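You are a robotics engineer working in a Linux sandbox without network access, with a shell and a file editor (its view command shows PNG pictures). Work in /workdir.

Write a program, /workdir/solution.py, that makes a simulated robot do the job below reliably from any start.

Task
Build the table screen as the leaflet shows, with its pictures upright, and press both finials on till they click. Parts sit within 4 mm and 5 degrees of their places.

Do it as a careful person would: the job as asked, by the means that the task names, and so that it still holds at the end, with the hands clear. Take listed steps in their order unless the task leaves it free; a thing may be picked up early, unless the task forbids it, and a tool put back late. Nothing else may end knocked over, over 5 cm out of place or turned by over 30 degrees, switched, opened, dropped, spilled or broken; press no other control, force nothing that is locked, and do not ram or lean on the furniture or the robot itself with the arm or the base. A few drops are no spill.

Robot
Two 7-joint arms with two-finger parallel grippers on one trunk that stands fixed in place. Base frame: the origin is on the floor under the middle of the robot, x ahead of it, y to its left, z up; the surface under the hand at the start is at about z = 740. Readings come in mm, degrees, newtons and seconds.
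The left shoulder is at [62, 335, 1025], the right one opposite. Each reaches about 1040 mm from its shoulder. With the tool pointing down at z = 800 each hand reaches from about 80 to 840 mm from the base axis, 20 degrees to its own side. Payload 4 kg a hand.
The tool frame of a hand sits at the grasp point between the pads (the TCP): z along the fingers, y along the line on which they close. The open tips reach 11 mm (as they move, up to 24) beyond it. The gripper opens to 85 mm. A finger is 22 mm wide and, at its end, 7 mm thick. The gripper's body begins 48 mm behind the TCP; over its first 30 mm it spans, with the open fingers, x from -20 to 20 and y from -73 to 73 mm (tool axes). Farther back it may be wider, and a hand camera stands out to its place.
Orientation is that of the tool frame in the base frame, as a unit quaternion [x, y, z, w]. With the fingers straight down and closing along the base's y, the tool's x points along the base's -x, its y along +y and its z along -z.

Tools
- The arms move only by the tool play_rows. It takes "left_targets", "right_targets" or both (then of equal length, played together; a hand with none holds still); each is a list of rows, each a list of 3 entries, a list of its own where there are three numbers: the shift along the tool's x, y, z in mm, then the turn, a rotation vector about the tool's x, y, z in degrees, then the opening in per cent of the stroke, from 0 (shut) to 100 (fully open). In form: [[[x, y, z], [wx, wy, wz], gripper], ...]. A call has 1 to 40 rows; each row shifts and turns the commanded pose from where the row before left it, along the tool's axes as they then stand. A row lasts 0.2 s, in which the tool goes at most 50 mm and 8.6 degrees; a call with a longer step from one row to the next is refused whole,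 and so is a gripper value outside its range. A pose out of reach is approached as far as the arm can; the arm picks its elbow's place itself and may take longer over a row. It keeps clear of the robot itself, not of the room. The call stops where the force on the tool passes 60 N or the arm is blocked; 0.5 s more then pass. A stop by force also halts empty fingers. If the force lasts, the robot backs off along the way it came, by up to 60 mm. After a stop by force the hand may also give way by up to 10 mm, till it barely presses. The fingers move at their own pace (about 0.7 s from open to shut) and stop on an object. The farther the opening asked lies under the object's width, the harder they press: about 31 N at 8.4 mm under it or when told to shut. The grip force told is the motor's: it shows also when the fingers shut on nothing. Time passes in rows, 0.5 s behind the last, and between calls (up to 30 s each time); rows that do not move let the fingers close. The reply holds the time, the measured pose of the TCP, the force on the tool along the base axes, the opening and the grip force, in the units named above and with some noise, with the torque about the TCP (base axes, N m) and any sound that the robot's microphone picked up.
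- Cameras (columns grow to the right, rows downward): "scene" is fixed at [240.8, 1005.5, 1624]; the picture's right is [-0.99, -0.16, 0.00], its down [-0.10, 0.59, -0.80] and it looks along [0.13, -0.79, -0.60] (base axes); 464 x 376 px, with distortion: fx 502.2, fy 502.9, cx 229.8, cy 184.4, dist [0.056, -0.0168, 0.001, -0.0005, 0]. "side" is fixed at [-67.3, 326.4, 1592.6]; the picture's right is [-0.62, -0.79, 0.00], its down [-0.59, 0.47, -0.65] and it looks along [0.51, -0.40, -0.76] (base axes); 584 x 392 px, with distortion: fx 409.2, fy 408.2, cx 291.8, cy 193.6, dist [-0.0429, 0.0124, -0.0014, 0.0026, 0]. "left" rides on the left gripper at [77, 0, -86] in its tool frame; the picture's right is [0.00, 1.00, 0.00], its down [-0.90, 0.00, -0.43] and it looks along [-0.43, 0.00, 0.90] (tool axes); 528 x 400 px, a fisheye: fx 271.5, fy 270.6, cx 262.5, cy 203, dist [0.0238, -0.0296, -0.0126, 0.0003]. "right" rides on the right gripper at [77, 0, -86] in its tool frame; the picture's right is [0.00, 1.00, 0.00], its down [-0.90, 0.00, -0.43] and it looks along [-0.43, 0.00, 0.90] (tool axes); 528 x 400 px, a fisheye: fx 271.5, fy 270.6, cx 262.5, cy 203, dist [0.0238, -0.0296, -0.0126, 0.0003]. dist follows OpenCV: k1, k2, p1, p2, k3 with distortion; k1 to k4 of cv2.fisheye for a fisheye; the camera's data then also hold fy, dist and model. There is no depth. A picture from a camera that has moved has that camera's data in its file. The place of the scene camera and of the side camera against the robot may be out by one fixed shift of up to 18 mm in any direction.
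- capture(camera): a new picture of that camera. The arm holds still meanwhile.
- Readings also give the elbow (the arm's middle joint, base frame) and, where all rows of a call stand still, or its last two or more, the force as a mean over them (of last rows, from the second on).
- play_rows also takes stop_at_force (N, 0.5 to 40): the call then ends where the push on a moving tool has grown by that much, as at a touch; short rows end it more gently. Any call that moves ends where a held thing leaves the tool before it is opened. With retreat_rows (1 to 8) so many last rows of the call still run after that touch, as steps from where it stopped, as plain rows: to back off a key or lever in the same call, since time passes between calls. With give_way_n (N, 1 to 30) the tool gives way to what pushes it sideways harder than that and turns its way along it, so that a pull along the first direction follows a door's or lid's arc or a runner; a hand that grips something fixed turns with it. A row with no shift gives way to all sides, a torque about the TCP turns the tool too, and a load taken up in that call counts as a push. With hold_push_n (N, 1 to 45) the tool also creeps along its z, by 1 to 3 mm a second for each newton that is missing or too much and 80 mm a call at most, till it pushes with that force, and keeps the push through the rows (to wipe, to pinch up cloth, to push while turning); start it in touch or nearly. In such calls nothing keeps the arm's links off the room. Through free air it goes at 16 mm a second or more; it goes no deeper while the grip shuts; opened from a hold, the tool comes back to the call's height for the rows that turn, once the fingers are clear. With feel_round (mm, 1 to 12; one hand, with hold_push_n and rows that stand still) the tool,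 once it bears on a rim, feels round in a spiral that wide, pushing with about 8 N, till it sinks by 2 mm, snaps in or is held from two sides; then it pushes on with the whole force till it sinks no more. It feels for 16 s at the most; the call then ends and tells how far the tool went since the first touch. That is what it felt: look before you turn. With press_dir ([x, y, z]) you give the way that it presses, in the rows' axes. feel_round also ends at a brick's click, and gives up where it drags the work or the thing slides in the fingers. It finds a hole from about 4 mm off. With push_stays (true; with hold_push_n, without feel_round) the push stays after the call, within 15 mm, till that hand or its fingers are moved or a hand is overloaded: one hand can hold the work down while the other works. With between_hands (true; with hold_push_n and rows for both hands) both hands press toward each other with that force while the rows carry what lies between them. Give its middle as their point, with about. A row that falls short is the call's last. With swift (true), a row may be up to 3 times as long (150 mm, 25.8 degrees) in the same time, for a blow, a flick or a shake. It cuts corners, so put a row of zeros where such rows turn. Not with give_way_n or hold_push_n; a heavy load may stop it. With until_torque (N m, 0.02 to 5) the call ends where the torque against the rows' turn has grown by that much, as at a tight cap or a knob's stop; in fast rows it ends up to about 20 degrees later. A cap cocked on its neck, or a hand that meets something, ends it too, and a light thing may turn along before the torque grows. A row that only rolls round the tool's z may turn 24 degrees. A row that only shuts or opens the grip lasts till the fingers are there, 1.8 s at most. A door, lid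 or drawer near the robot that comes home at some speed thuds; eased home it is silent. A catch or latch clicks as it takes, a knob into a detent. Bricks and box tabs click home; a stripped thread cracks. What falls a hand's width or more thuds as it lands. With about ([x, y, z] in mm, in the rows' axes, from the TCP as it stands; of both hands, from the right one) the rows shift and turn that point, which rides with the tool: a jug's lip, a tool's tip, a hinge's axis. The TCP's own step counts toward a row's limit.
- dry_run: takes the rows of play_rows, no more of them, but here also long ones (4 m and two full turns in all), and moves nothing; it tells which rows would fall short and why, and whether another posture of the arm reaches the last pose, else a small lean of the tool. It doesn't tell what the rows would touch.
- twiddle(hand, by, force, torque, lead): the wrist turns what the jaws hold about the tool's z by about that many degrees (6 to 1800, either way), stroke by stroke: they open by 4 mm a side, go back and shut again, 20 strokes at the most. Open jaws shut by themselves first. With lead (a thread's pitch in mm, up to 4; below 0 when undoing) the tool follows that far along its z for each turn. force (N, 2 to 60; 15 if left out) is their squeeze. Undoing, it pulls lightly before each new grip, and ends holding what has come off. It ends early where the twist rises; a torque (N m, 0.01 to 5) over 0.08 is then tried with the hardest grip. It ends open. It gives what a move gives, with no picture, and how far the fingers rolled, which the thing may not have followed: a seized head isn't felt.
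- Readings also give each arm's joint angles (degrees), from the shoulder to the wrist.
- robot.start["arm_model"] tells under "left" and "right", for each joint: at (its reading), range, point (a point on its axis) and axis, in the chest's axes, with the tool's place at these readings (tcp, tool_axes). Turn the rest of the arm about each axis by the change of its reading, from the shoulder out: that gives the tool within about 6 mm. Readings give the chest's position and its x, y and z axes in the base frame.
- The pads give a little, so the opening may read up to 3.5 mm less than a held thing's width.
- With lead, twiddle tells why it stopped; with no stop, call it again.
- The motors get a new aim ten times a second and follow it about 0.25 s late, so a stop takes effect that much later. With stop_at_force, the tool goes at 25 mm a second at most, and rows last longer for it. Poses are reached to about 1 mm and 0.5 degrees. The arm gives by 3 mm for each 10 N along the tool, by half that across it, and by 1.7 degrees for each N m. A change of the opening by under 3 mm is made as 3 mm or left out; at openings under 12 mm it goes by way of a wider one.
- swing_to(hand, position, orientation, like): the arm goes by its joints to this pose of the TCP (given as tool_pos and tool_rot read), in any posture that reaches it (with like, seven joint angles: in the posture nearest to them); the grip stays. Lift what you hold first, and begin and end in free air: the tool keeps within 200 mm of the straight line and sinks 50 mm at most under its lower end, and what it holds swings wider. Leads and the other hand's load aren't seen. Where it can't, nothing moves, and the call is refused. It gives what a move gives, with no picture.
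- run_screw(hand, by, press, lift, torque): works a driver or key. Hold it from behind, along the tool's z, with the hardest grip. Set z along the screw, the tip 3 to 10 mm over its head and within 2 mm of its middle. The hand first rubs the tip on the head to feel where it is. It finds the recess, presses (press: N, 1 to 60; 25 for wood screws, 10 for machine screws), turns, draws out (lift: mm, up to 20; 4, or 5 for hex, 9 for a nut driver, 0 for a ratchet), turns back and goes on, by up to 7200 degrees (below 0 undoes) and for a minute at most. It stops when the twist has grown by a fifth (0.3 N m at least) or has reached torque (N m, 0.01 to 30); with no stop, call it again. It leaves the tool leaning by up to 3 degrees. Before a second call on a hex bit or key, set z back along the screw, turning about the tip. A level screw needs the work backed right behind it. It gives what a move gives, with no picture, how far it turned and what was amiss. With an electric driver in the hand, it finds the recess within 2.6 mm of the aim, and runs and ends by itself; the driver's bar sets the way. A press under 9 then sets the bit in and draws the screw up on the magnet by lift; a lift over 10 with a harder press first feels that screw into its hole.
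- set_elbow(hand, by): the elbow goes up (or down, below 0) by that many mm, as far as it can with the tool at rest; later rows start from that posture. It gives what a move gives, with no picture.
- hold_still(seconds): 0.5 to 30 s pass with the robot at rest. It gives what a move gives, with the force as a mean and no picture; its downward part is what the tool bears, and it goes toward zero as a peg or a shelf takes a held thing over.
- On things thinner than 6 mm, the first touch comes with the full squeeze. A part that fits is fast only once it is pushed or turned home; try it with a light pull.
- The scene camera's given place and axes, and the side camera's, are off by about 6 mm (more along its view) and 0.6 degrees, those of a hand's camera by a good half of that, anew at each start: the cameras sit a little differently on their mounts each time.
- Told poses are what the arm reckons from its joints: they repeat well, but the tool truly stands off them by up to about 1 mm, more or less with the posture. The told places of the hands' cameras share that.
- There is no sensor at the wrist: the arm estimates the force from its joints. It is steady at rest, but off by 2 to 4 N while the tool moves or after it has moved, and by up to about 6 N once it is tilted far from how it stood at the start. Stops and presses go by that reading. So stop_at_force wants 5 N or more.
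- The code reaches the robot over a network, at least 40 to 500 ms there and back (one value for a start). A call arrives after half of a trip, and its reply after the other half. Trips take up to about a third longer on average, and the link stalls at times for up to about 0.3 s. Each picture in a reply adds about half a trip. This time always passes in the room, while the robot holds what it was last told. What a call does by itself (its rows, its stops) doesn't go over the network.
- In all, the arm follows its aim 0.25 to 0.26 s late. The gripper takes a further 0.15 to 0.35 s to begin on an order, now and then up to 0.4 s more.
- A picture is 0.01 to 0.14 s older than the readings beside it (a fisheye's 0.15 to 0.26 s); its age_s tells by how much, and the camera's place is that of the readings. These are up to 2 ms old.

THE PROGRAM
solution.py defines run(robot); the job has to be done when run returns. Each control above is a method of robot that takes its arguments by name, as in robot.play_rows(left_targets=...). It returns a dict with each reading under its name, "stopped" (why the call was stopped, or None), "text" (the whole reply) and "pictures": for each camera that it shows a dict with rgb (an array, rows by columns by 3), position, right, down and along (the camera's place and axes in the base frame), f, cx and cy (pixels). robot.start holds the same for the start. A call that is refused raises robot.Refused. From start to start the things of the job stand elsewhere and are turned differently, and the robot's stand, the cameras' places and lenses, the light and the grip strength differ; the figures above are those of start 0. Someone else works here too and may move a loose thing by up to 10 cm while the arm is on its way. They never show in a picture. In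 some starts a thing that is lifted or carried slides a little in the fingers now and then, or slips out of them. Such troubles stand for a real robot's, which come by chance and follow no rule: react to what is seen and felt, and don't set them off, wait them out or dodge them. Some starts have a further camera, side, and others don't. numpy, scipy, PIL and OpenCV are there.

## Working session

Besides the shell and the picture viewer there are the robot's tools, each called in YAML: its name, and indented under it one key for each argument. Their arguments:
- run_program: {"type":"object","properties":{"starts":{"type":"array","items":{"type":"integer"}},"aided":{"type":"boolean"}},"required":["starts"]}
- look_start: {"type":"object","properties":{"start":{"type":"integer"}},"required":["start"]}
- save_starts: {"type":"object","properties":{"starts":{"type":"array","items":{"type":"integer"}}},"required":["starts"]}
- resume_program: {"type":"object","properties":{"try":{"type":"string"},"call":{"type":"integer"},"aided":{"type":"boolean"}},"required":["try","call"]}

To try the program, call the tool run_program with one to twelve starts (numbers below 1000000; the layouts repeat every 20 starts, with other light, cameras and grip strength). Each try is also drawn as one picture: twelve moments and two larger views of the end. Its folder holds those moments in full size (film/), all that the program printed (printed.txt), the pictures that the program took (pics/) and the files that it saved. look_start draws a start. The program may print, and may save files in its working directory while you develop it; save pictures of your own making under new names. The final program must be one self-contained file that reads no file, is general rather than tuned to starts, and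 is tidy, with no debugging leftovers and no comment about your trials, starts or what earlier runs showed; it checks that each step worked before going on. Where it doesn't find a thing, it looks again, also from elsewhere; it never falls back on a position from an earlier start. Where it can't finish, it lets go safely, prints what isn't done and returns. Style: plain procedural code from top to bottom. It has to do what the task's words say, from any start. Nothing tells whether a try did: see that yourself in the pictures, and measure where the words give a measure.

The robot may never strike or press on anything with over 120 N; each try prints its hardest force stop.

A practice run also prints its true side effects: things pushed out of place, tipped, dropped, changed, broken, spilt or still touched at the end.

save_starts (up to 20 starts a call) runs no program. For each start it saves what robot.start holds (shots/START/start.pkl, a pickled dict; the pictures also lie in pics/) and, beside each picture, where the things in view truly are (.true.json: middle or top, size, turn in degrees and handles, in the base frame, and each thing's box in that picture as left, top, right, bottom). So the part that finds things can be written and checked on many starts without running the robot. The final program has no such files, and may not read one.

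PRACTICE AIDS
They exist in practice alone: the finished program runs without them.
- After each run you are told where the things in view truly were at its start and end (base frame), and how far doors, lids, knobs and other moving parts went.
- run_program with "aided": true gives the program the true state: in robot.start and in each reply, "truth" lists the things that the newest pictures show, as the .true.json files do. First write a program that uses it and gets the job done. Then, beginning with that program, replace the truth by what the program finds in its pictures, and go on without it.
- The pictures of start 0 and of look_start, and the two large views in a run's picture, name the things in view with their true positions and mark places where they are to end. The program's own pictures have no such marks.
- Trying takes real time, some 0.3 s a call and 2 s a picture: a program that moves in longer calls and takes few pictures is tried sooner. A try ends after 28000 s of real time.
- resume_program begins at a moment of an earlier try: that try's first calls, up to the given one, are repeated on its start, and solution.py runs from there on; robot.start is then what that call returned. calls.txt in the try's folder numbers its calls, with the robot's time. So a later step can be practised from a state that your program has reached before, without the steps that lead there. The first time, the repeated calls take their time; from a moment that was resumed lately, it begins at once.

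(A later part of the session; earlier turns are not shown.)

View /workdir/v/a.png

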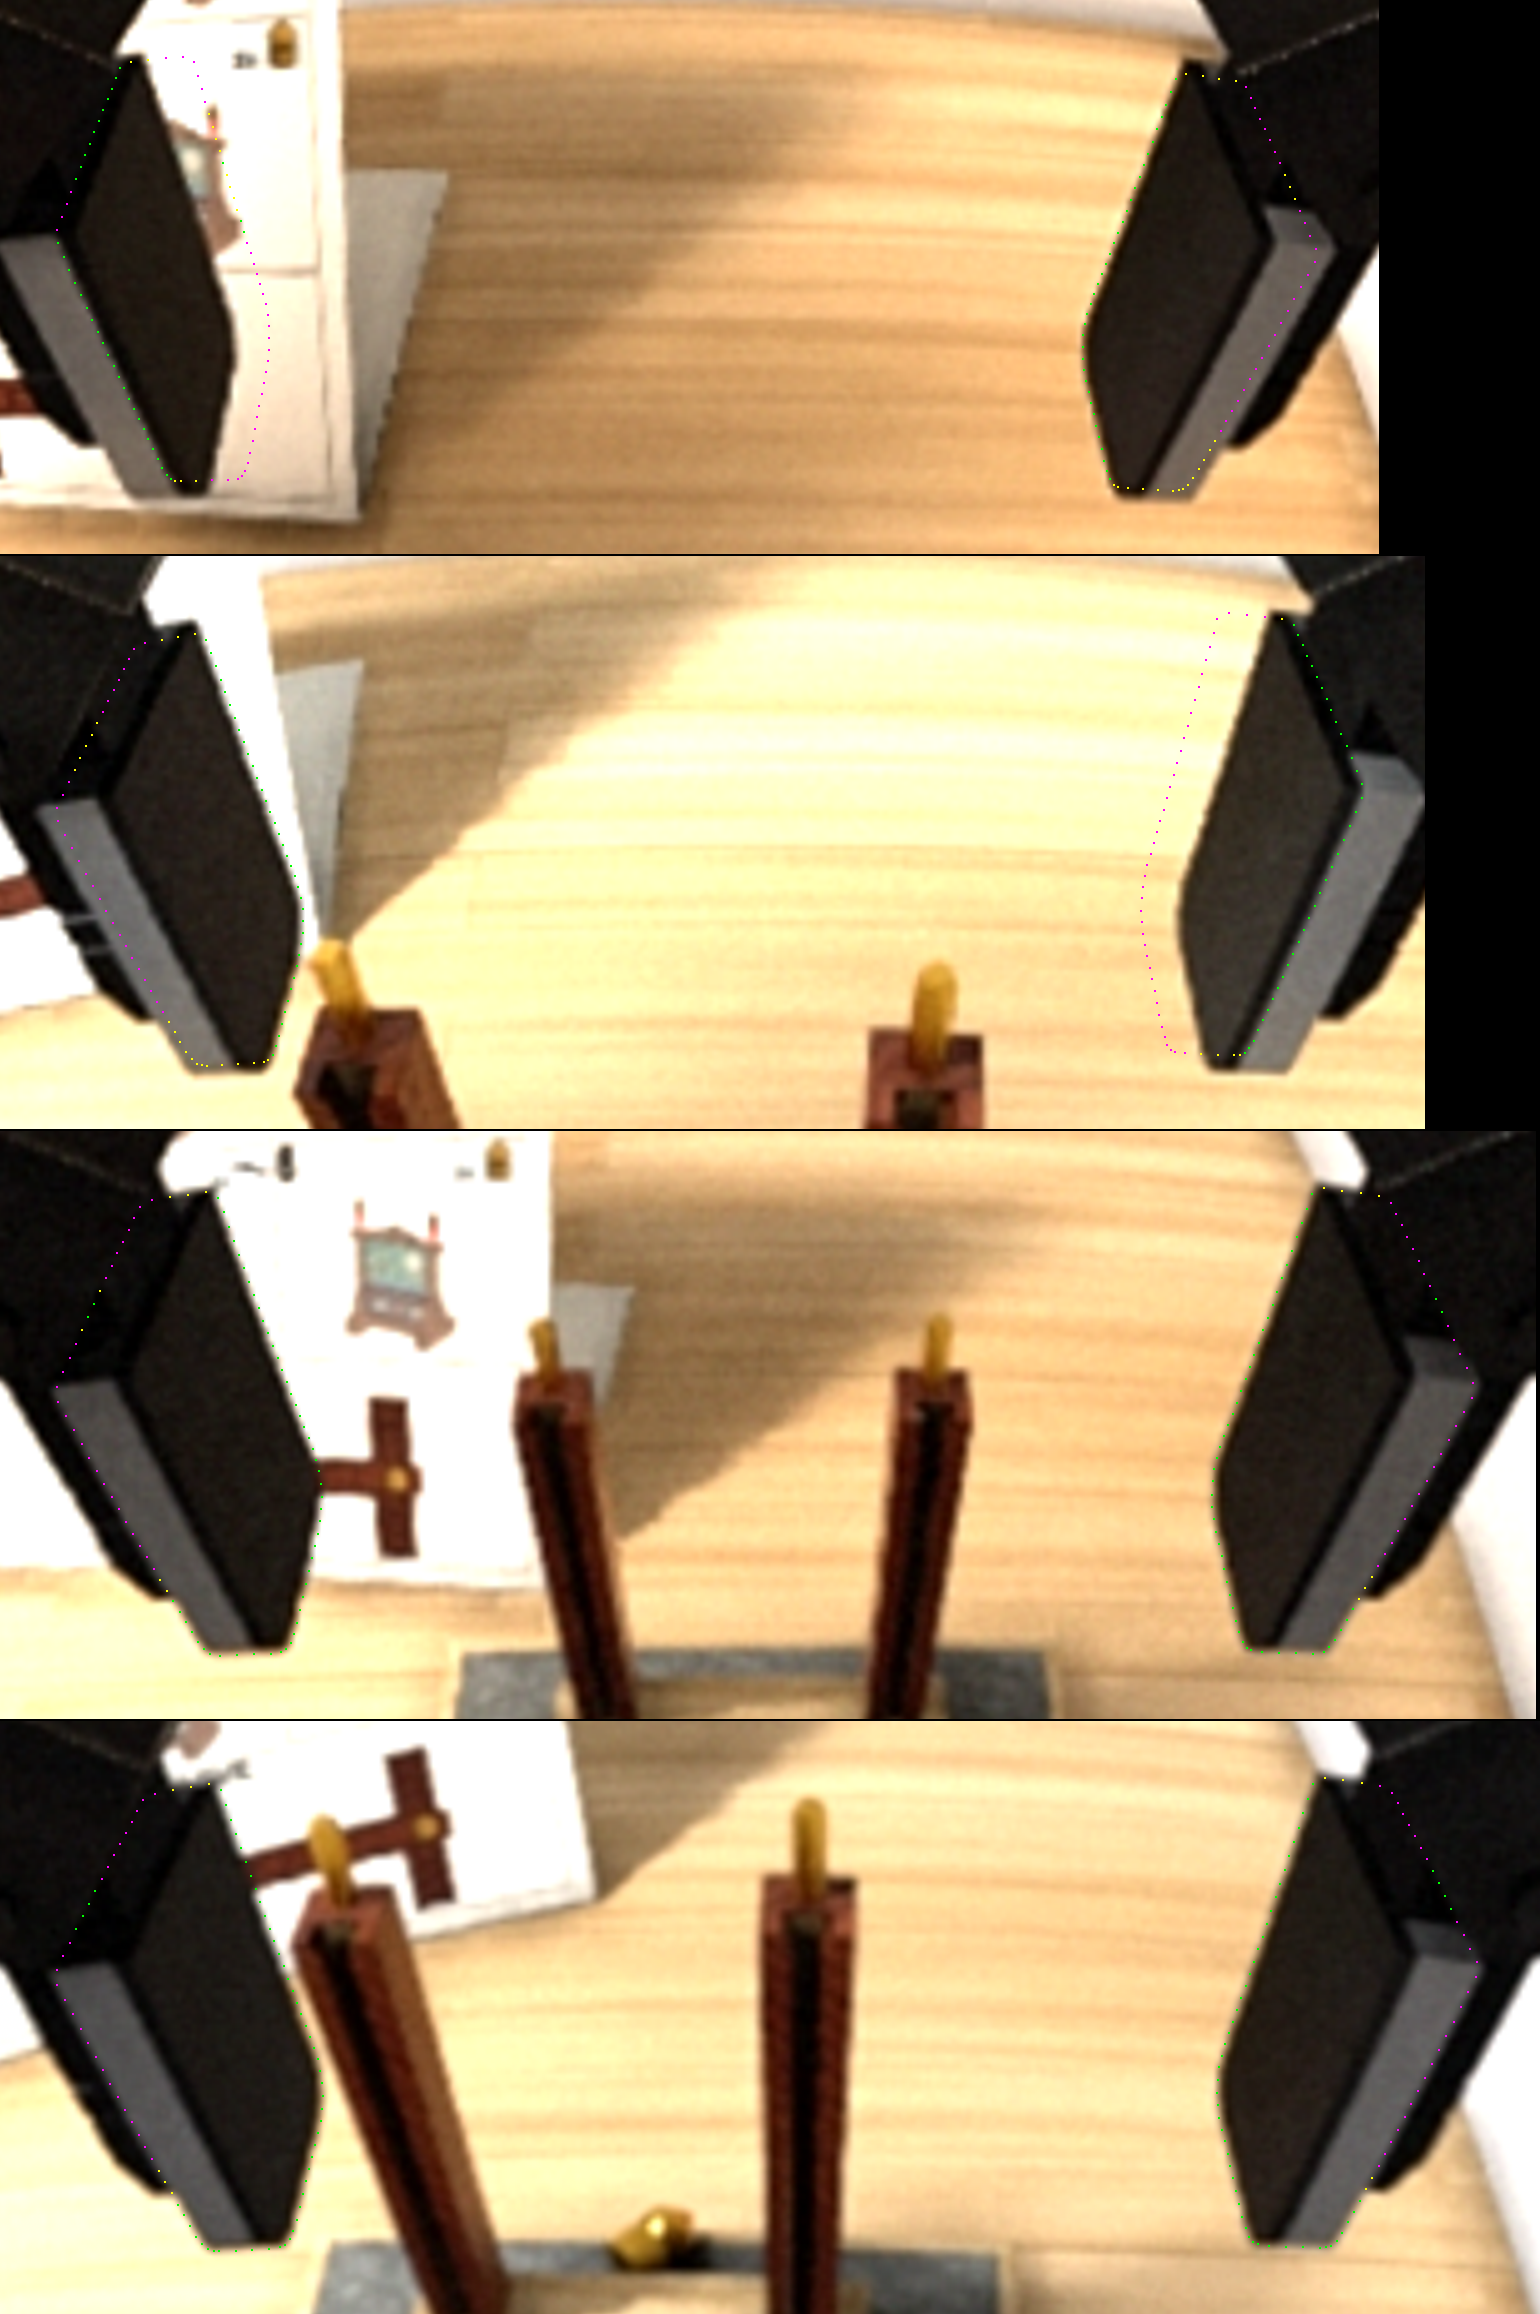

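```bash
cd /workdir && cat > /tmp/e3.py <<'E'
exec(open('/workdir/tools/ed.py').read())
sub(A,'''def fingertip_shape(width):
    half, tip = width / 2, tip_reach(width)
''','''def fingertip_shape(width):
    """The pads, with those edges alone that the hand's camera sees against the room."""
    half, tip = width / 2, tip_reach(width)
''')
sub(A,'''    return shape([solid([(x, s * y, z) for y in (half, half + 6.5) for x, z in rounded], ROBOT) for s in SIDES], 1.5)
''','''    form = shape([solid([(x, s * y, z) for y in (half, half + 6.5) for x, z in rounded], ROBOT) for s in SIDES], 1.5)
    x, y, z = form["points"].T
    free = (z > tip - 10) | ((x < -10) & (abs(y) < half + 1))
    return dict(form, points=form["points"][free], tangents=form["tangents"][free])
''')
E
python3 /tmp/e3.py; python3 /tmp/q5.py;  OMP_NUM_THREADS=1 python3 /tmp/q4.py $(cd runs; ls -d 012* 018*3)
```

```text
100 [ 4. -4. -4.] 0.89 [ 3.8 -3.9 -6. ] [-3.  3.  0.] 0.9 [-2.5  3.  -0.5] wall -596.0 f 272 79
101 [1. 4. 2.] 0.86 [1.2 3.7 1.3] [ 2.  0. -6.] 0.91 [ 1.7  0.1 -6.6] wall -596.0 f 272 95
102 [3. 3. 4.] 0.83 [3.  2.9 4. ] [ 0.  2. -2.] 0.89 [-0.   1.8 -3. ] wall -644.0 f 272 89
103 [-2.  5. -2.] 0.86 [-2.4  5.3 -3.2] [2. 0. 2.] 0.86 [ 2.  -0.3  1.5] wall -648.0 f 272 96
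104 [-2. -2. -2.] 0.85 [-2.1 -2.  -2.8] [ 2.  4. -2.] 0.84 [ 1.8  3.4 -3.7] wall -592.0 f 272 100
105 [-1.  1. -2.] 0.89 [-0.7  0.9 -3.4] [1. 2. 2.] 0.83 [ 1.4  1.7 -0. ] wall -644.0 f 272 95
106 [ 0.  1. -8.] 0.86 [-0.   0.4 -8.4] [-3.  2.  6.] 0.91 [-3.1  2.1  4. ] wall -596.0 f 272 95
107 [ 3. -1. -2.] 0.91 [ 2.8 -1.1 -3.3] [-3.  2.  0.] 0.84 [-3.1  1.4 -0.2] wall -648.0 f 272 110
108 [ 0.  1. -6.] 0.91 [-0.6  1.1 -7.7] [ 1. -2. -2.] 0.89 [ 1.3 -2.3 -4.2] wall -496.0 f 272 108
109 [1. 1. 4.] 0.89 [1.6 0.9 1.8] [-5.  1. -2.] 0.91 [-5.1  0.8 -3.5] wall -596.0 f 272 98
110 [ 4.  0. -8.] 0.89 [ 3.8 -0.2 -9.1] [-1.  1.  2.] 0.9 [-0.7  0.5 -0.2] wall -648.0 f 272 85
111 [ 2. -1.  4.] 0.86 [ 2.2 -1.2  1.9] [5. 1. 0.] 0.83 [ 4.9  1.3 -0.7] wall -600.0 f 272 94
112 [-1.  4.  8.] 0.84 [-1.8  3.6  6.5] [0. 1. 0.] 0.91 [-0.1  1.  -0.1] wall -644.0 f 272 94
113 [0. 3. 8.] 0.88 [-0.2  2.6  6.8] [-4. -2.  0.] 0.91 [-3.7 -2.4 -1.2] wall -592.0 f 272 109
114 [1. 3. 2.] 0.91 [1.  2.7 0.7] [ 3. -1.  0.] 0.89 [ 2.6 -0.9 -1.4] wall -592.0 f 272 116
115 [-2.  1.  0.] 0.85 [-2.4  1.3 -0.7] [ 1.  5. -2.] 0.91 [ 0.9  4.5 -3.8] wall -600.0 f 272 82
116 [ 3. -1.  4.] 0.89 [ 2.4 -1.4  3.1] [-1. -3.  2.] 0.91 [-0.7 -3.3  1.4] wall -648.0 f 272 95
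117 [ 0.  3. -6.] 0.88 [ 0.2  3.1 -7.5] [-2. -1. -2.] 0.86 [-2.6 -0.8 -2.7] wall -540.0 f 272 75
118 [-2.  2.  0.] 0.92 [-1.9  2.1 -1.5] [-3.  2. -6.] 0.9 [-2.7  1.8 -6.7] wall -596.0 f 272 83
119 [ 1. -1. -6.] 0.91 [ 0.3 -1.5 -7.4] [ 1. -1.  0.] 0.91 [ 0.9 -1.3 -1.7] wall -696.0 f 272 92
012_start0 6.9 [0.76 0.73] [ 0.8  1.5 -1.5 -0.4  0.1  0.3] [-2.4  0.4  1.3 -0.3 -0.6  0.1] chg [0.1, 0.2]
012_start1 6.3 [0.77 0.76] [ 1.1  1.5 -1.5  0.1 -0.1 -0.2] [ 1.5  0.3 -3.  -0.2 -0.6 -0.1] chg [0.0, 0.1]
012_start10 6.8 [0.79 0.75] [ 1.7  2.4 -1.  -0.2  0.2  0. ] [-1.   5.5  5.1  0.   0.1 -0.4] chg [0.1, 7.4]
012_start12 6.5 [0.74 0.74] [ 2.6  1.2  2.3 -0.  -0.1 -0. ] [  0.4   2.9 -10.8  -0.1   0.2   0.5] chg [0.2, 0.1]
012_start13 6.7 [0.81 0.75] [ 0.6 -0.7 -3.8 -0.  -0.2  0.2] [ 0.5  6.5  1.1  0.1 -0.1 -0.1] chg [0.0, 0.2]
012_start17 6.6 [0.76 0.74] [ 2.3  1.9  0.7  0.1  0.2 -0.1] [ 2.7 -2.4  3.7 -0.1 -0.5 -0.1] chg [0.2, 0.2]
012_start19 6.6 [0.73 0.76] [ 2.3  4.7 -4.6  0.  -0.2  0.3] [-0.4  0.6 -7.2  0.2  0.2  0.4] chg [0.0, 0.0]
012_start4 6.7 [0.78 0.75] [-0.4  1.7  5.1  0.1  0.1 -0.3] [ 2.2  3.1 -2.8 -0.1 -0.   0.5] chg [0.1, 0.1]
012_start5 6.4 [0.78 0.73] [-1.5  0.1 -0.6  0.2 -0.2 -0.1] [-1.9  2.5 -4.8 -0.   0.2  0.3] chg [0.1, 0.0]
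012_start6 6.4 [0.79 0.81] [-1.3  1.3 -2.  -0.2 -0.2  0.2] [ 1.   2.4 -5.8 -0.2  0.1  0.2] chg [0.1, 0.0]
012_start7 6.4 [0.76 0.75] [-1.3 -1.5 -2.2 -0.2  0.5 -0.4] [ 1.  -0.2 -2.   0.   0.4  0. ] chg [0.2, 0.1]
012_start8 6.6 [0.75 0.72] [ 3.6  2.8 -7.2  0.2  0.3 -0. ] [-3.2 -2.8  6.2  0.2 -0.3 -0.6] chg [0.0, 0.2]
018_start13 6.5 [0.81 0.76] [ 0.6 -0.7 -3.7 -0.1 -0.2  0.2] [ 0.5  6.4  1.1  0.1 -0.1 -0.1] chg [0.1, 0.2]
018_start3 6.3 [0.77 0.71] [-0.1  2.2 -1.4  0.1  0.3 -0.3] [-1.6 -2.1 -1.7  0.2 -0.1  0. ] chg [0.1, 0.1]
```

```bash
cd /workdir && time OMP_NUM_THREADS=1 python3 tools/evalm.py 018_start{1,3,4,5,6,13,17} 017_start{12,19} 2>&1 | cut -c1-150; for s in 6 1 3; do echo == $s; grep -B5 -A3 -m2 "TROUBLE" runs/018_start$s/notes.txt | grep -v fit_part | cut -c1-190; done
```

```text
brace         110 mean [-0.13  0.11 -0.3 ] sd [0.51 0.59 0.57] max [1.39 1.83 2.56] lean [0. 0.]
post          78 mean [-0.11  0.09 -0.56] sd [0.54 0.55 3.44] max [ 1.51  1.26 20.46] lean [0.07 0.74]
narrow panel  27 mean [ 0.06  0.01 -0.81] sd [0.42 0.47 0.6 ] max [1.13 1.05 1.96] lean [0.31 0.52]
middle rail   27 mean [ 0.06 -0.02 -0.03] sd [0.37 0.46 0.4 ] max [0.85 1.04 0.85] lean [0.27 0.7 ]
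plum panel    29 mean [-0.21 -0.21 -0.82] sd [0.46 0.46 0.95] max [1.37 1.37 2.81] lean [0.4  0.78]
top rail      29 mean [ 0.01  0.13 -0.08] sd [0.29 0.82 0.46] max [0.69 1.89 1.01] lean [0.31 0.84]
finial        80 mean [-0.26 -0.04 -0.15] sd [0.99 1.03 2.19] max [3.69 3.38 8.84] lean [0.33 0.71]
018_start1 384 plum panel [ 0.13  0.12 -2.61] 0.3322107875480924
018_start1 389 plum panel [-0.17 -0.12 -2.47] 0.34912990920794584
018_start3 81 brace [-0.51  1.5  -2.56] 0
018_start3 470 finial [0.97 2.65 2.94] 0.33518337097504236
018_start4 346 plum panel [-0.73 -0.13 -2.81] 0.6142208411552588
018_start6 227 post [ -0.    -0.71 -20.46] 0.2918170989572133
018_start6 233 post [ -0.24  -0.28 -19.67] 0.2926064562051067
018_start6 238 post [  0.45  -0.75 -10.5 ] 0.36348202859634593
018_start13 528 finial [-2.69  1.32 -5.29] 0.47165894783300866
018_start13 532 finial [-2.59  2.   -2.74] 0.27497548919975945
018_start13 538 finial [-2.32  0.78 -4.57] 0.38910184343080384
018_start13 544 finial [-0.95 -1.   -7.33] 0.2975988536323828
018_start13 548 finial [-3.64  3.38 -2.33] 0.30735742751145984
018_start13 552 finial [-1.78  0.83 -5.54] 0.2964800847066811
018_start13 557 finial [-1.61 -0.65 -8.84] 0.4439139643597827
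018_start13 561 finial [-3.69  3.11 -3.05] 0.3186601121218092
018_start13 565 finial [-1.53 -1.42 -8.7 ] 0.1698374789339348
018_start13 638 finial [ 1.4  -2.56  4.24] 0.481683065498282
018_start13 642 finial [ 0.78 -1.77  2.84] 0.3128902847888246
018_start13 647 finial [ 0.61 -2.54  3.74] 0.35026605500482844
== 6
[207 t410] close r post [0.78 0.01] 0.83 d [ 0.1  0.8  0.  -0.  -0.   0. ] E[-0.6 -0.2  0.4] y0.7 t0.0/0 
[211 t416] grip r post 19.9 cost 0.0
[220 t441] meas r post 1.0 0.85 d [-0.5  0.1  0.8 -0.1 -0.1 -0. ] E[-0.5  0.3  0.9] y0.2 t0.2/0 | base E[-0.8 -0.1  0.5] y0.3 t0.1/0 p[-0.3 -0.3]
[225 t448] meas r post 1.0 0.79 d [-0.1  0.4 -0.4  0.1  0.1  0. ] E[-0.3 -0.1  0.6] y0.2 t0.2/0 | base E[-0.8 -0.3  0.5] y0.3 t0.1/0 p[-0.3 -0.5]
[230 t454] meas r post 0.0 0.78 d [ -0.4   0.2 -20.4   0.2   0.1   0. ] E[ -0.3  -0.8 -20.2] y0.3 t0.1/0 | base E[-0.8 -0.4  0.2] y0.4 t0.1/0 p[-0.1 -0.3]
[231 t463] seat_part TROUBLE the post has slid in the fingers
[236 t466] meas r post 1.0 0.67 d [ 0.3 -0.3  1.1 -0.2 -0.1  0. ] E[ -0.5  -0.6 -19.2] y0.3 t0.1/0 | base E[-0.6 -0.2  0.4] y0.3 t0.0/0 p[-0.3 -0.1]
[241 t472] meas r post 0.0 0.74 d [ 0.1 -0.3  9.6 -0.   0.  -0. ] E[ -0.2  -0.5 -10.3] y0.3 t0.2/0 | base E[-1.  -0.4  0.2] y0.4 t0.1/0 p[-0.1 -0.4]
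[242 t476] seat_part TROUBLE the post has slid in the fingers
== 1
[206 t393] seat r post 0.0 0.75 d [ 0.2 -0.3  0.1  0.1  0.1  0. ] E[-0.8 -0.7  0.4] y-0.4 t0.0/0 | base E[-0.5 -0.7  0.5] y-0.4 t0.0/0 p[0. 0.]
[212 t404] close r post [0.72 0.31] 0.72 d [ 0.6 -0.3 -0.   0.   0.  -0.3] E[-1.3 -0.5  0.4] y0.6 t0.0/0 
[216 t411] grip r post 20.0 cost 0.0
[217 t413] stop: stopped in row 8 (right hand): the held thing left the tool; the commanded pose is now the measured one ['stopped in row 8 (right hand): the held thing left the tool; the co
[218 t414] stop: stopped in row 6 (right hand): the force on the tool changed by as much as was asked; the commanded pose now lies on the row's line, as far along as the tool got ["stopped i
[248 t508] survey [('base', 0), ('brace', 0.85), ('brace', 0.84), ('brace', 0.88), ('brace', 0.93), ('post', 0.84), ('leaflet', 0.83), ('post boa', 0.64), ('panel bo', 0.81), ('post', 0.86),
[252 t525] close r post [0.95 0.92] 0.73 d [ 0.8  0.5 -0.  -0.   0.  -0.9] E[-1.  -0.5  0.4] y-0.0 t0.0/0 
[256 t532] grip r post 20.0 cost 0.0
== 3
[97 t176] close r brace [1.   0.39] 0.79 d [ 0.1  1.   0.  -0.   0.  -0.4] E[ 1.4 -0.8  0.7] y-0.5 t0.0/0 
[101 t183] grip r brace 10.1 cost 0.0
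[109 t210] meas r brace 1.0 0.61 d [-1.3  1.1  1.2 -0.  -1.1 -0. ] E[ 0.8 -1.6  0. ] y0.2 t1.1/0 | base E[ 0.4 -1.1  0.7] y0.2 t0.0/0
[114 t215] meas r brace 1.0 0.78 d [-0.3  0.3  1.2  0.  -0.5 -0. ] E[ 0.7 -1.3  1.1] y0.2 t0.7/1 | base E[ 0.2 -1.4  0.9] y0.2 t0.0/0
[119 t221] meas r brace 1.0 0.66 d [ 0.2 -0.3 -0.4  0.   1.2  0. ] E[ 0.5 -1.5  0.9] y0.2 t1.4/2 | base E[ 0.5 -1.4  1.1] y0.2 t0.1/0
[126 t230] check_seat TROUBLE the brace does not sit in its place
[126 t230] seat_part TROUBLE the brace does not sit in its place
[154 t305] survey [('base', 0), ('brace', 0.82), ('brace', 0.84), ('leaflet', 0.78), ('post boa', 0.66), ('panel bo', 0.84), ('brace', 0), ('post', 0.85), ('post', 0.91), ('plum pan', 0.91),
[158 t321] close r brace [1.12 0.28] 0.85 d [-1.1 -0.3 -0.   0.   0.   0.3] E[ 0.4 -1.7  0.7] y0.6 t0.0/0 
real	1m45.452s
user	3m22.382s
sys	0m0.720s
```

```bash
cd /workdir && python3 tools/calls.py runs/018_start1 215 221 260; python3 tools/t8.py 018_start3 check_seat 126; cp v/a.png v/b.png;  python3 /tmp/q3.py 018_start6:230 018_start6:241; python3 - <<'E'
from PIL import Image
a=Image.open('/workdir/v/a.png'); b=Image.open('/workdir/v/b.png'); a=a.resize((a.width*2//3,a.height*2//3))
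W=Image.new('RGB',(max(a.width,b.width),a.height+b.height)); W.paste(a,(0,0)); W.paste(b,(0,a.height)); W.save('/workdir/v/a.png')
E
```

```text
215 play_ r 409.4 7r [ 0.  0. 20.] [0. 0. 0.] g42 {'stop_at_force': 8} -> [ 484.6 -344.6  925.8] F [-2.7 -2.   1.5] w 36.0 0.0 q [ -1  23   2 101  -1  56 -91] 
216 play_ r 410.6 1r [0 0 0] [0 0 0] g0  -> [ 484.4 -344.6  925.9] F [-2.3 -2.   1.6] w 20.0 33.4 q [ -1  23   2 101  -1  56 -91] 
217 play_ r 412.6 11r [  0.   0. -55.] [0. 0. 0.] g0 {'stop_at_force': 20} -> [ 484.6 -344.4  964.2] F [-0.5 -2.5 -1.4] w 6.8 33.7 q [  0  20   2  98  -1  62 -91] ['stopped in row 8 (right hand): the held thing left the tool; the commanded pose is now the measured one']
218 play_ r 414.4 19r [ 0.4  0.2 38. ] [-0.1 -0.1 -0.1] g0 {'stop_at_force': 6} -> [ 485.8 -344.6  958.4] F [-0.8 -1.2  0.9] w 6.8 33.2 q [  0  21   2  98  -1  61 -91] ["stopped in row 6 (right hand): the force on the tool changed by as much as was asked; the commanded pose now lies on the row's line, as far along as the tool got"]
219 play_ r 415.9 1r [0 0 0] [0 0 0] g42  -> [ 485.  -344.9  958.5] F [-0.7 -2.   0.7] w 36.0 0.1 q [  0  20   2  98  -1  61 -90] 
220 play_ r 419.2 9r [  0.   0. -65.] [0. 0. 0.] g42 {'stop_at_force': 10} -> [ 484.2 -344.7 1023.8] F [-0.3 -0.8  0.2] w 36.0 0.0 q [  0  17   3  90  -1  72 -91] 
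221 swing l 431.1 [-22.2  11.8   0.   83.1   0.   85.  102.3] -> [ 429.8  478.6 1101.3] F [1.2 0.1 0.7] w 85.2 0.2 q [-24  12  -3  83   1  85 101] 
the brace does not sit in its place
[309.72 -50.6  793.46] {'name': 'carved brace', 'centre': [309.0, -49.0, 798.0], 'size': [10.0, 45.0, 77.0], 'yaw': 61.0, 'tilt': 0, 'foot_top_z': [759.0, 836.0]}
018_start6:230 False E [ -0.29  -0.77 -20.22] base [-0.84 -0.37  0.24] tilt 0.1 0
018_start6:241 False E [ -0.16  -0.47 -10.34] base [-1.02 -0.43  0.16] tilt 0.2 0
```

View /workdir/v/a.png

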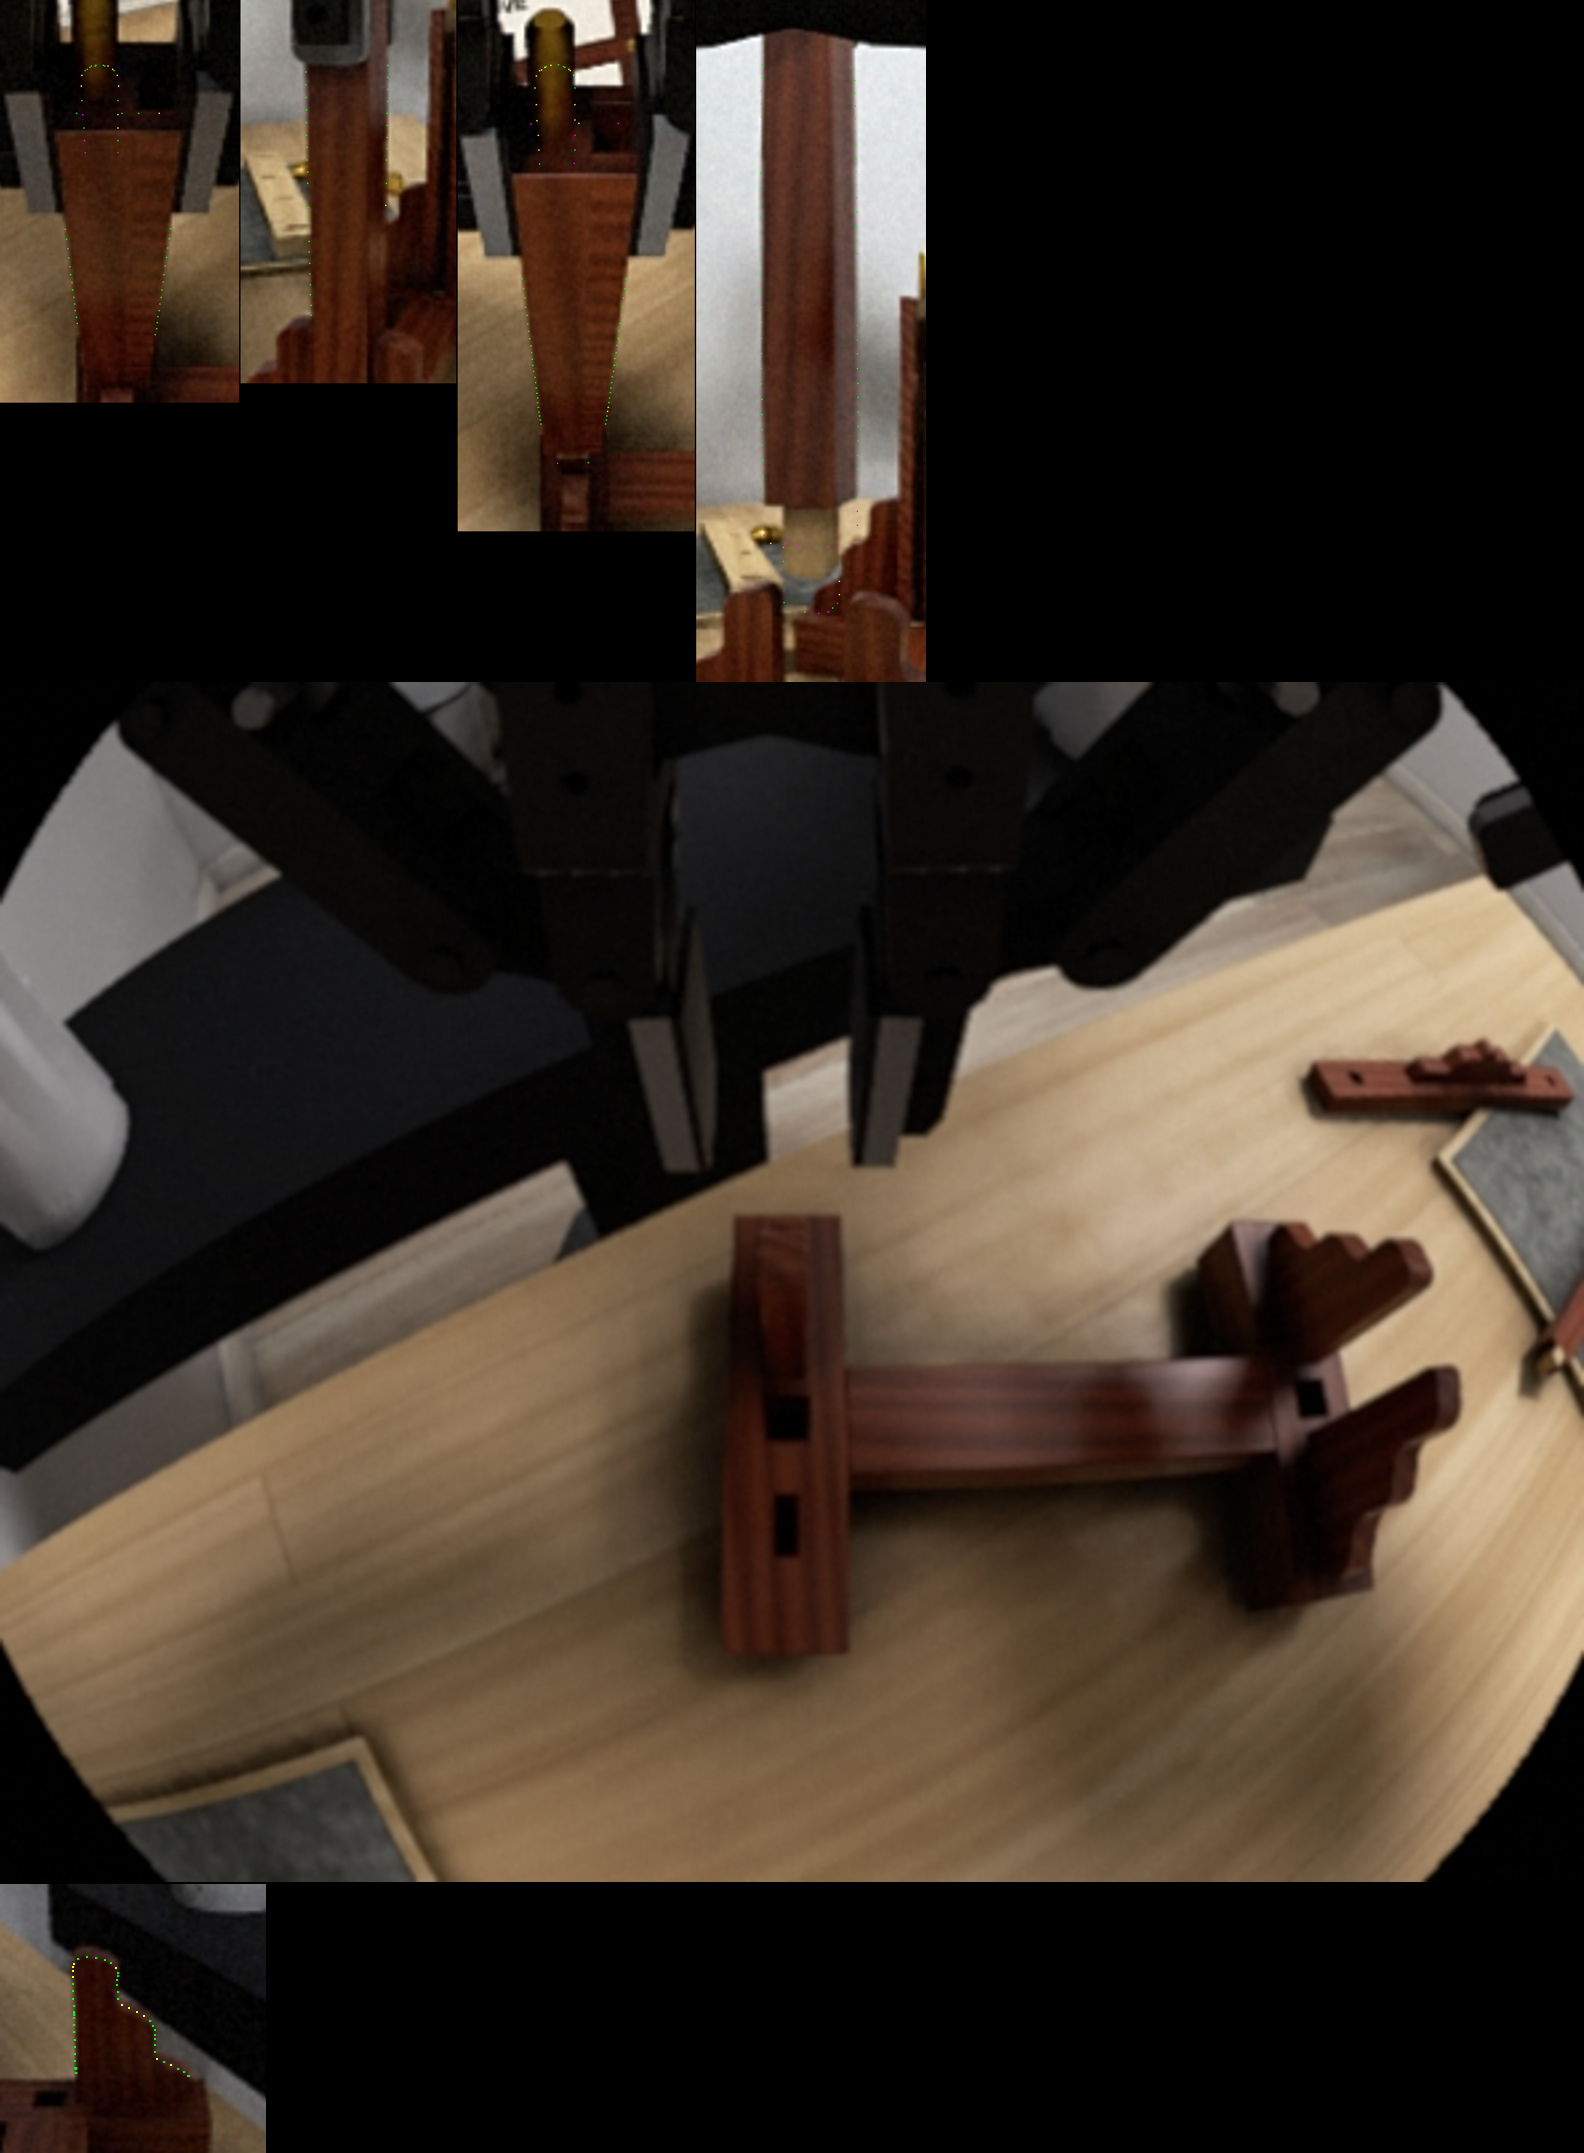

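```bash
cd /workdir && cat tools/t10.py; python3 tools/t10.py 018_start13:526 018_start13:531; python3 - <<'E'
from PIL import Image
a=Image.open('/workdir/v/a.png'); print(a.size)
E
```

```text
import sys; sys.path.insert(0,'tools')
from dbg import *
m=module(); spy(m); ims=[]
for arg in sys.argv[1:]:
    run,call=arg.split(':'); R=Run(m,run)
    sn=[x for x in R.S if x[0] in('measure_in_hand','check_seat') and x[1]<=int(call)][-1]
    a=R.restore(sn); item=a[1]; V=m.look(R,a[0],m.OTHER[a[0]]); m.set_base(m.the_base()['pose']); w=V[1]; p0=w['pose']; b0=m.the_base()['pose']
    sh=m.fit_frame(V,((9,6,4),(3,2)))
    print(np.array(sh),'watcher',m.step_between(p0,w['pose']),'base',m.step_between(b0,m.the_base()['pose']))
    ims+=[draw(m,v,[item,m.the_base()]+m.seated(),m.scene+[w['gripper'] for w in V],2,crop=True,gain=float(os.environ.get("G",1))) for v in V]
pack(ims)
[0.8  0.79 0.   0.68 0.44 0.4  0.49 0.   0.   0.   0.78 0.62] watcher [-1.38 -2.68  1.27  0.09  0.03 -0.1 ] base [-1.42  1.41 -0.27 -0.04  0.02 -0.14]
[0.79 0.79 0.   0.71 0.56 0.43 0.4  0.   0.   0.   0.64 0.74] watcher [-0.76  1.3  -1.69  0.08  0.11 -0.11] base [ 2.94 -4.19  0.05 -0.01  0.04  0.05]
(1520, 363)
```

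View /workdir/v/a.png

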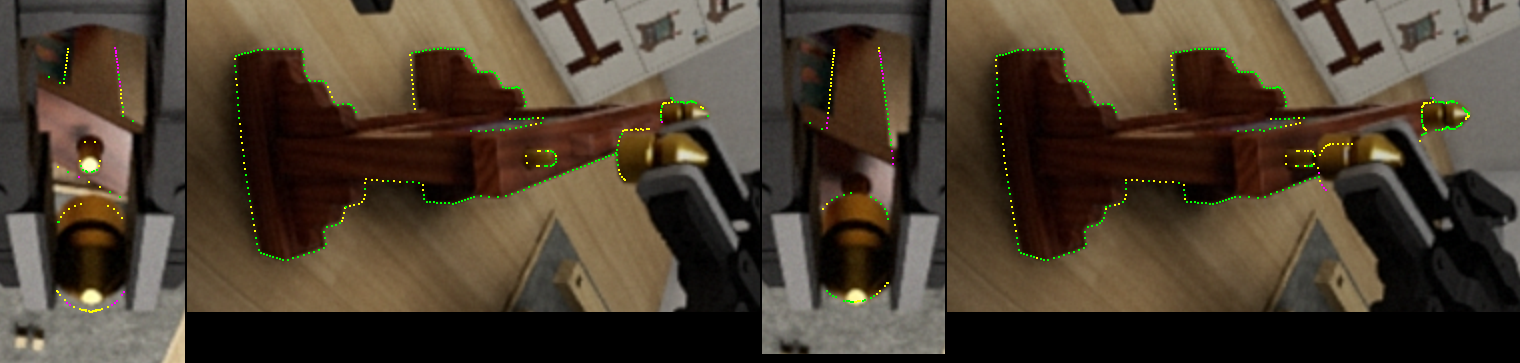

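```bash
cd /workdir && cat > /tmp/e4.py <<'E'
exec(open('/workdir/tools/ed.py').read())
sub(B,'''    good &= (stuff[0] == stuff[1]) & (stuff[2] == stuff[3]) & ~((stuff == ROBOT) & (owner != 0)).any(0)
''','''    blurred = (stuff == ROBOT) & (owner != 0) & ((distance < far + BEHIND) | (stuff != BRASS).all(0))
    good &= (stuff[0] == stuff[1]) & (stuff[2] == stuff[3]) & ~blurred.any(0)
''')
sub(B,'def make_view(','BEHIND = 2\ndef make_view(')
sub(A,'''lathed([(3.5, -0.05), (3.5, 1)], DARK),
''','''lathed([(3.5, -0.05), (3.5, 1)], DARK),
                     lathed([(8.9, 11), (8.9, 12.05)], DARK),
''')
sub(D,'abs(step[2]) > 3 or np','not -6 < step[2] < 3 or np')
sub(D,'share - 0.02 * (number > 0)','share - FAVOUR * (number > 0)')
sub(D,'MATCH = 0.38\nSURE','FAVOUR = 0.02\nMATCH = 0.38\nSURE')
sub(F,'''def fit_frame(views, rounds, loose=()):''','''def fit_frame(views, rounds, loose=(), between=BETWEEN_CAMERAS):''')
sub(F,'''(views[1:], None, BETWEEN_CAMERAS)]
    items = whole''','''(views[1:], None, between)]
    items = whole''')
cut(F,'def look_at_frame(robot, hand):','def between_pads','''def look_at_frame(robot, hand):
    """Both hands' views, with the base and its parts found in them as this hand's camera sees the world.

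    As long as the watching hand stays where it is, so does the small offset between the two cameras."""
    views, watcher = look(robot, hand, OTHER[hand]), arms[OTHER[hand]]
    for _ in range(3):
        supposed, told = the_base()["pose"], views[1]["pose"]
        set_base(supposed)
        if watcher["offset"] is None:
            shares = fit_frame(views, ((9, 6, 4), (3, 2)))
        else:
            views[1]["pose"] = told @ watcher["offset"]
            shares = fit_frame(views, TRACK, between=BETWEEN_CAMERAS / TIGHT)
        if max(shares[0], np.mean(sorted(shares)[-3:])) > (0.38 if watcher["offset"] is None else 0.5):
            if watcher["offset"] is None:
                watcher["offset"] = inverse(told) @ views[1]["pose"]
            return views
        set_base(supposed)
        views = [corrected(view) for view in views]
        if watcher["offset"] is None and not find_base(views, around(the_base(), 260)):
            break
        watcher["offset"] = None
    raise Trouble("the base is not where it was")


''')
sub(F,'PADS = shift','TRACK, TIGHT = ((4, 3), (2, 2)), 4\nPADS = shift')
sub(F,'''[(part, None, IN_ITS_SEAT) for part in seated()])
''','''[(part, None, IN_ITS_SEAT) for part in seated()],
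              BETWEEN_CAMERAS / TIGHT)
''')
sub(F,'''    if arms[hand]["opening"] < 85:
''','''    arms[hand]["offset"] = None
    if arms[hand]["opening"] < 85:
''')
E
python3 /tmp/e4.py; python3 - <<'E'
s=open('/workdir/tools/evalm.py').read()
s=s.replace("prev=(m.the_base()['pose'],m.arms[last[0]]['grip']) if last else None","prev=(m.the_base()['pose'],m.arms[last[0]]['grip'],m.arms[m.OTHER[last[0]]].get('offset')) if last else None")
s=s.replace("        if last==key and sn[1]-lastcall<9: m.the_base()['pose'],m.arms[hand]['grip']=prev","        m.arms[m.OTHER[hand]]['offset']=None\n        if os.environ.get('K') and item['kind'] not in os.environ['K']: continue\n        if last==key and sn[1]-lastcall<9 and not any(e[0]=='swing_to' for e in R.L[lastcall:sn[1]+1]): m.the_base()['pose'],m.arms[hand]['grip'],m.arms[m.OTHER[hand]]['offset']=prev")
s=s.replace("prev=(m.the_base()['pose'],m.arms[last[0]]['grip'],m.arms[m.OTHER[last[0]]].get('offset')) if last else None","prev=after if last else None")
s=s.replace("        t,b=R.true(item)","        finally: after=(m.the_base()['pose'],m.arms[hand]['grip'],m.arms[m.OTHER[hand]].get('offset'))\n        t,b=R.true(item)")
open('/workdir/tools/evalm.py','w').write(s)
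E
export OMP_NUM_THREADS=1; RUNS="018_start1 018_start3 018_start4 018_start5 018_start6 018_start13 018_start17 017_start12"
K=finial python3 tools/evalm.py $RUNS | cut -c1-120;  for s in "BEHIND=1e9" "TRACK=((9,6,4),(3,2));TIGHT=1" "SHAPES['finial']=shape([o for i,o in enumerate(SHAPES['finial']['solids']) if i!=2],2.0)"; do echo $s; SET=$s T=9 K=finial python3 tools/evalm.py $RUNS | cut -c1-120; done
```

```text
finial        80 mean [-0.24  0.07  0.01] sd [0.97 1.24 0.98] max [3.27 5.23 3.75] lean [0.36 0.84]
018_start3 518 finial [ 1.9   2.45 -0.08] 0.2618826992939023
018_start5 457 finial [ 0.95 -5.23  0.72] 0.5096156954733598
018_start6 607 finial [-1.01 -2.66  1.67] 0.531021600049238
018_start13 463 finial [-1.75  5.14 -0.45] 0.4670209470861124
018_start13 544 finial [-2.7   1.79 -2.98] 0.3371689824899869
018_start13 548 finial [-3.21  2.2  -1.85] 0.3006334058733232
018_start13 552 finial [-2.3   1.69 -2.9 ] 0.2927549103791795
018_start13 557 finial [-2.6   1.37 -2.09] 0.563092630822861
018_start13 561 finial [-3.27  1.7  -2.82] 0.35692509925276283
018_start13 565 finial [-2.16 -0.58 -3.75] 0.3708483390350839
018_start17 522 finial [-0.6   2.54  0.64] 0.3849867519592932
BEHIND=1e9
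finial        80 mean [-0.96  0.56  0.87] sd [2.01 3.7  2.26] max [ 9.65 19.49  7.05] lean [0.36 0.99]
018_start1 482 finial [-9.65  5.31  4.08] 0.1311466201585672
018_start4 437 finial [-9.28 -0.66  3.31] 0.27445632666064057
018_start13 459 finial [-4.97 19.49  6.09] 0.535193091508674
017_start12 526 finial [-3.49 13.64  7.05] 0.28708074466077727
TRACK=((9,6,4),(3,2));TIGHT=1
finial        80 mean [-0.3  -0.06  0.21] sd [0.92 1.08 0.66] max [3.4  4.88 2.02] lean [0.33 0.69]
SHAPES['finial']=shape([o for i,o in enumerate(SHAPES['finial']['solids']) if i!=2],2.0)
finial        80 mean [-0.11 -0.07 -0.2 ] sd [0.91 0.76 1.97] max [3.73 2.94 9.74] lean [0.37 0.91]
018_start13 528 finial [-0.35 -0.96 -9.32] 0.40585345386050165
018_start13 552 finial [ 0.65 -1.98 -9.74] 0.383528709747452
```

```bash
cd /workdir && sed -i 's/    hand,item=R.restore(sn)/    hand,item=R.restore(sn); m.arms[m.OTHER[hand]]["offset"]=None/; s/,4,crop=True,gain=1.3)/,5,crop=True,gain=1.4,margin=10)/' /tmp/q3.py && python3 /tmp/q3.py 018_start5:460 018_start13:466 018_start3:521 018_start4:435 018_start17:463
```

```text
018_start5:460 False E [ 0.82 -3.2   1.22] base [-0.2  -0.49 -0.37] tilt 23.5 4
018_start13:466 False E [-3.61 -5.85 -1.97] base [-1.85  0.43 -0.86] tilt 15.0 0
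018_start3:521 True E [ 3.22 -4.29  0.49] base [ 1.65 -1.47  1.02] tilt 8.1 4
018_start4:435 True E [-2.33 -1.46 -0.66] base [-3.14 -0.54 -0.53] tilt 0.4 1
018_start17:463 True E [ 0.97 -1.95 -0.16] base [ 0.76 -1.58 -0.51] tilt 1.4 2
```

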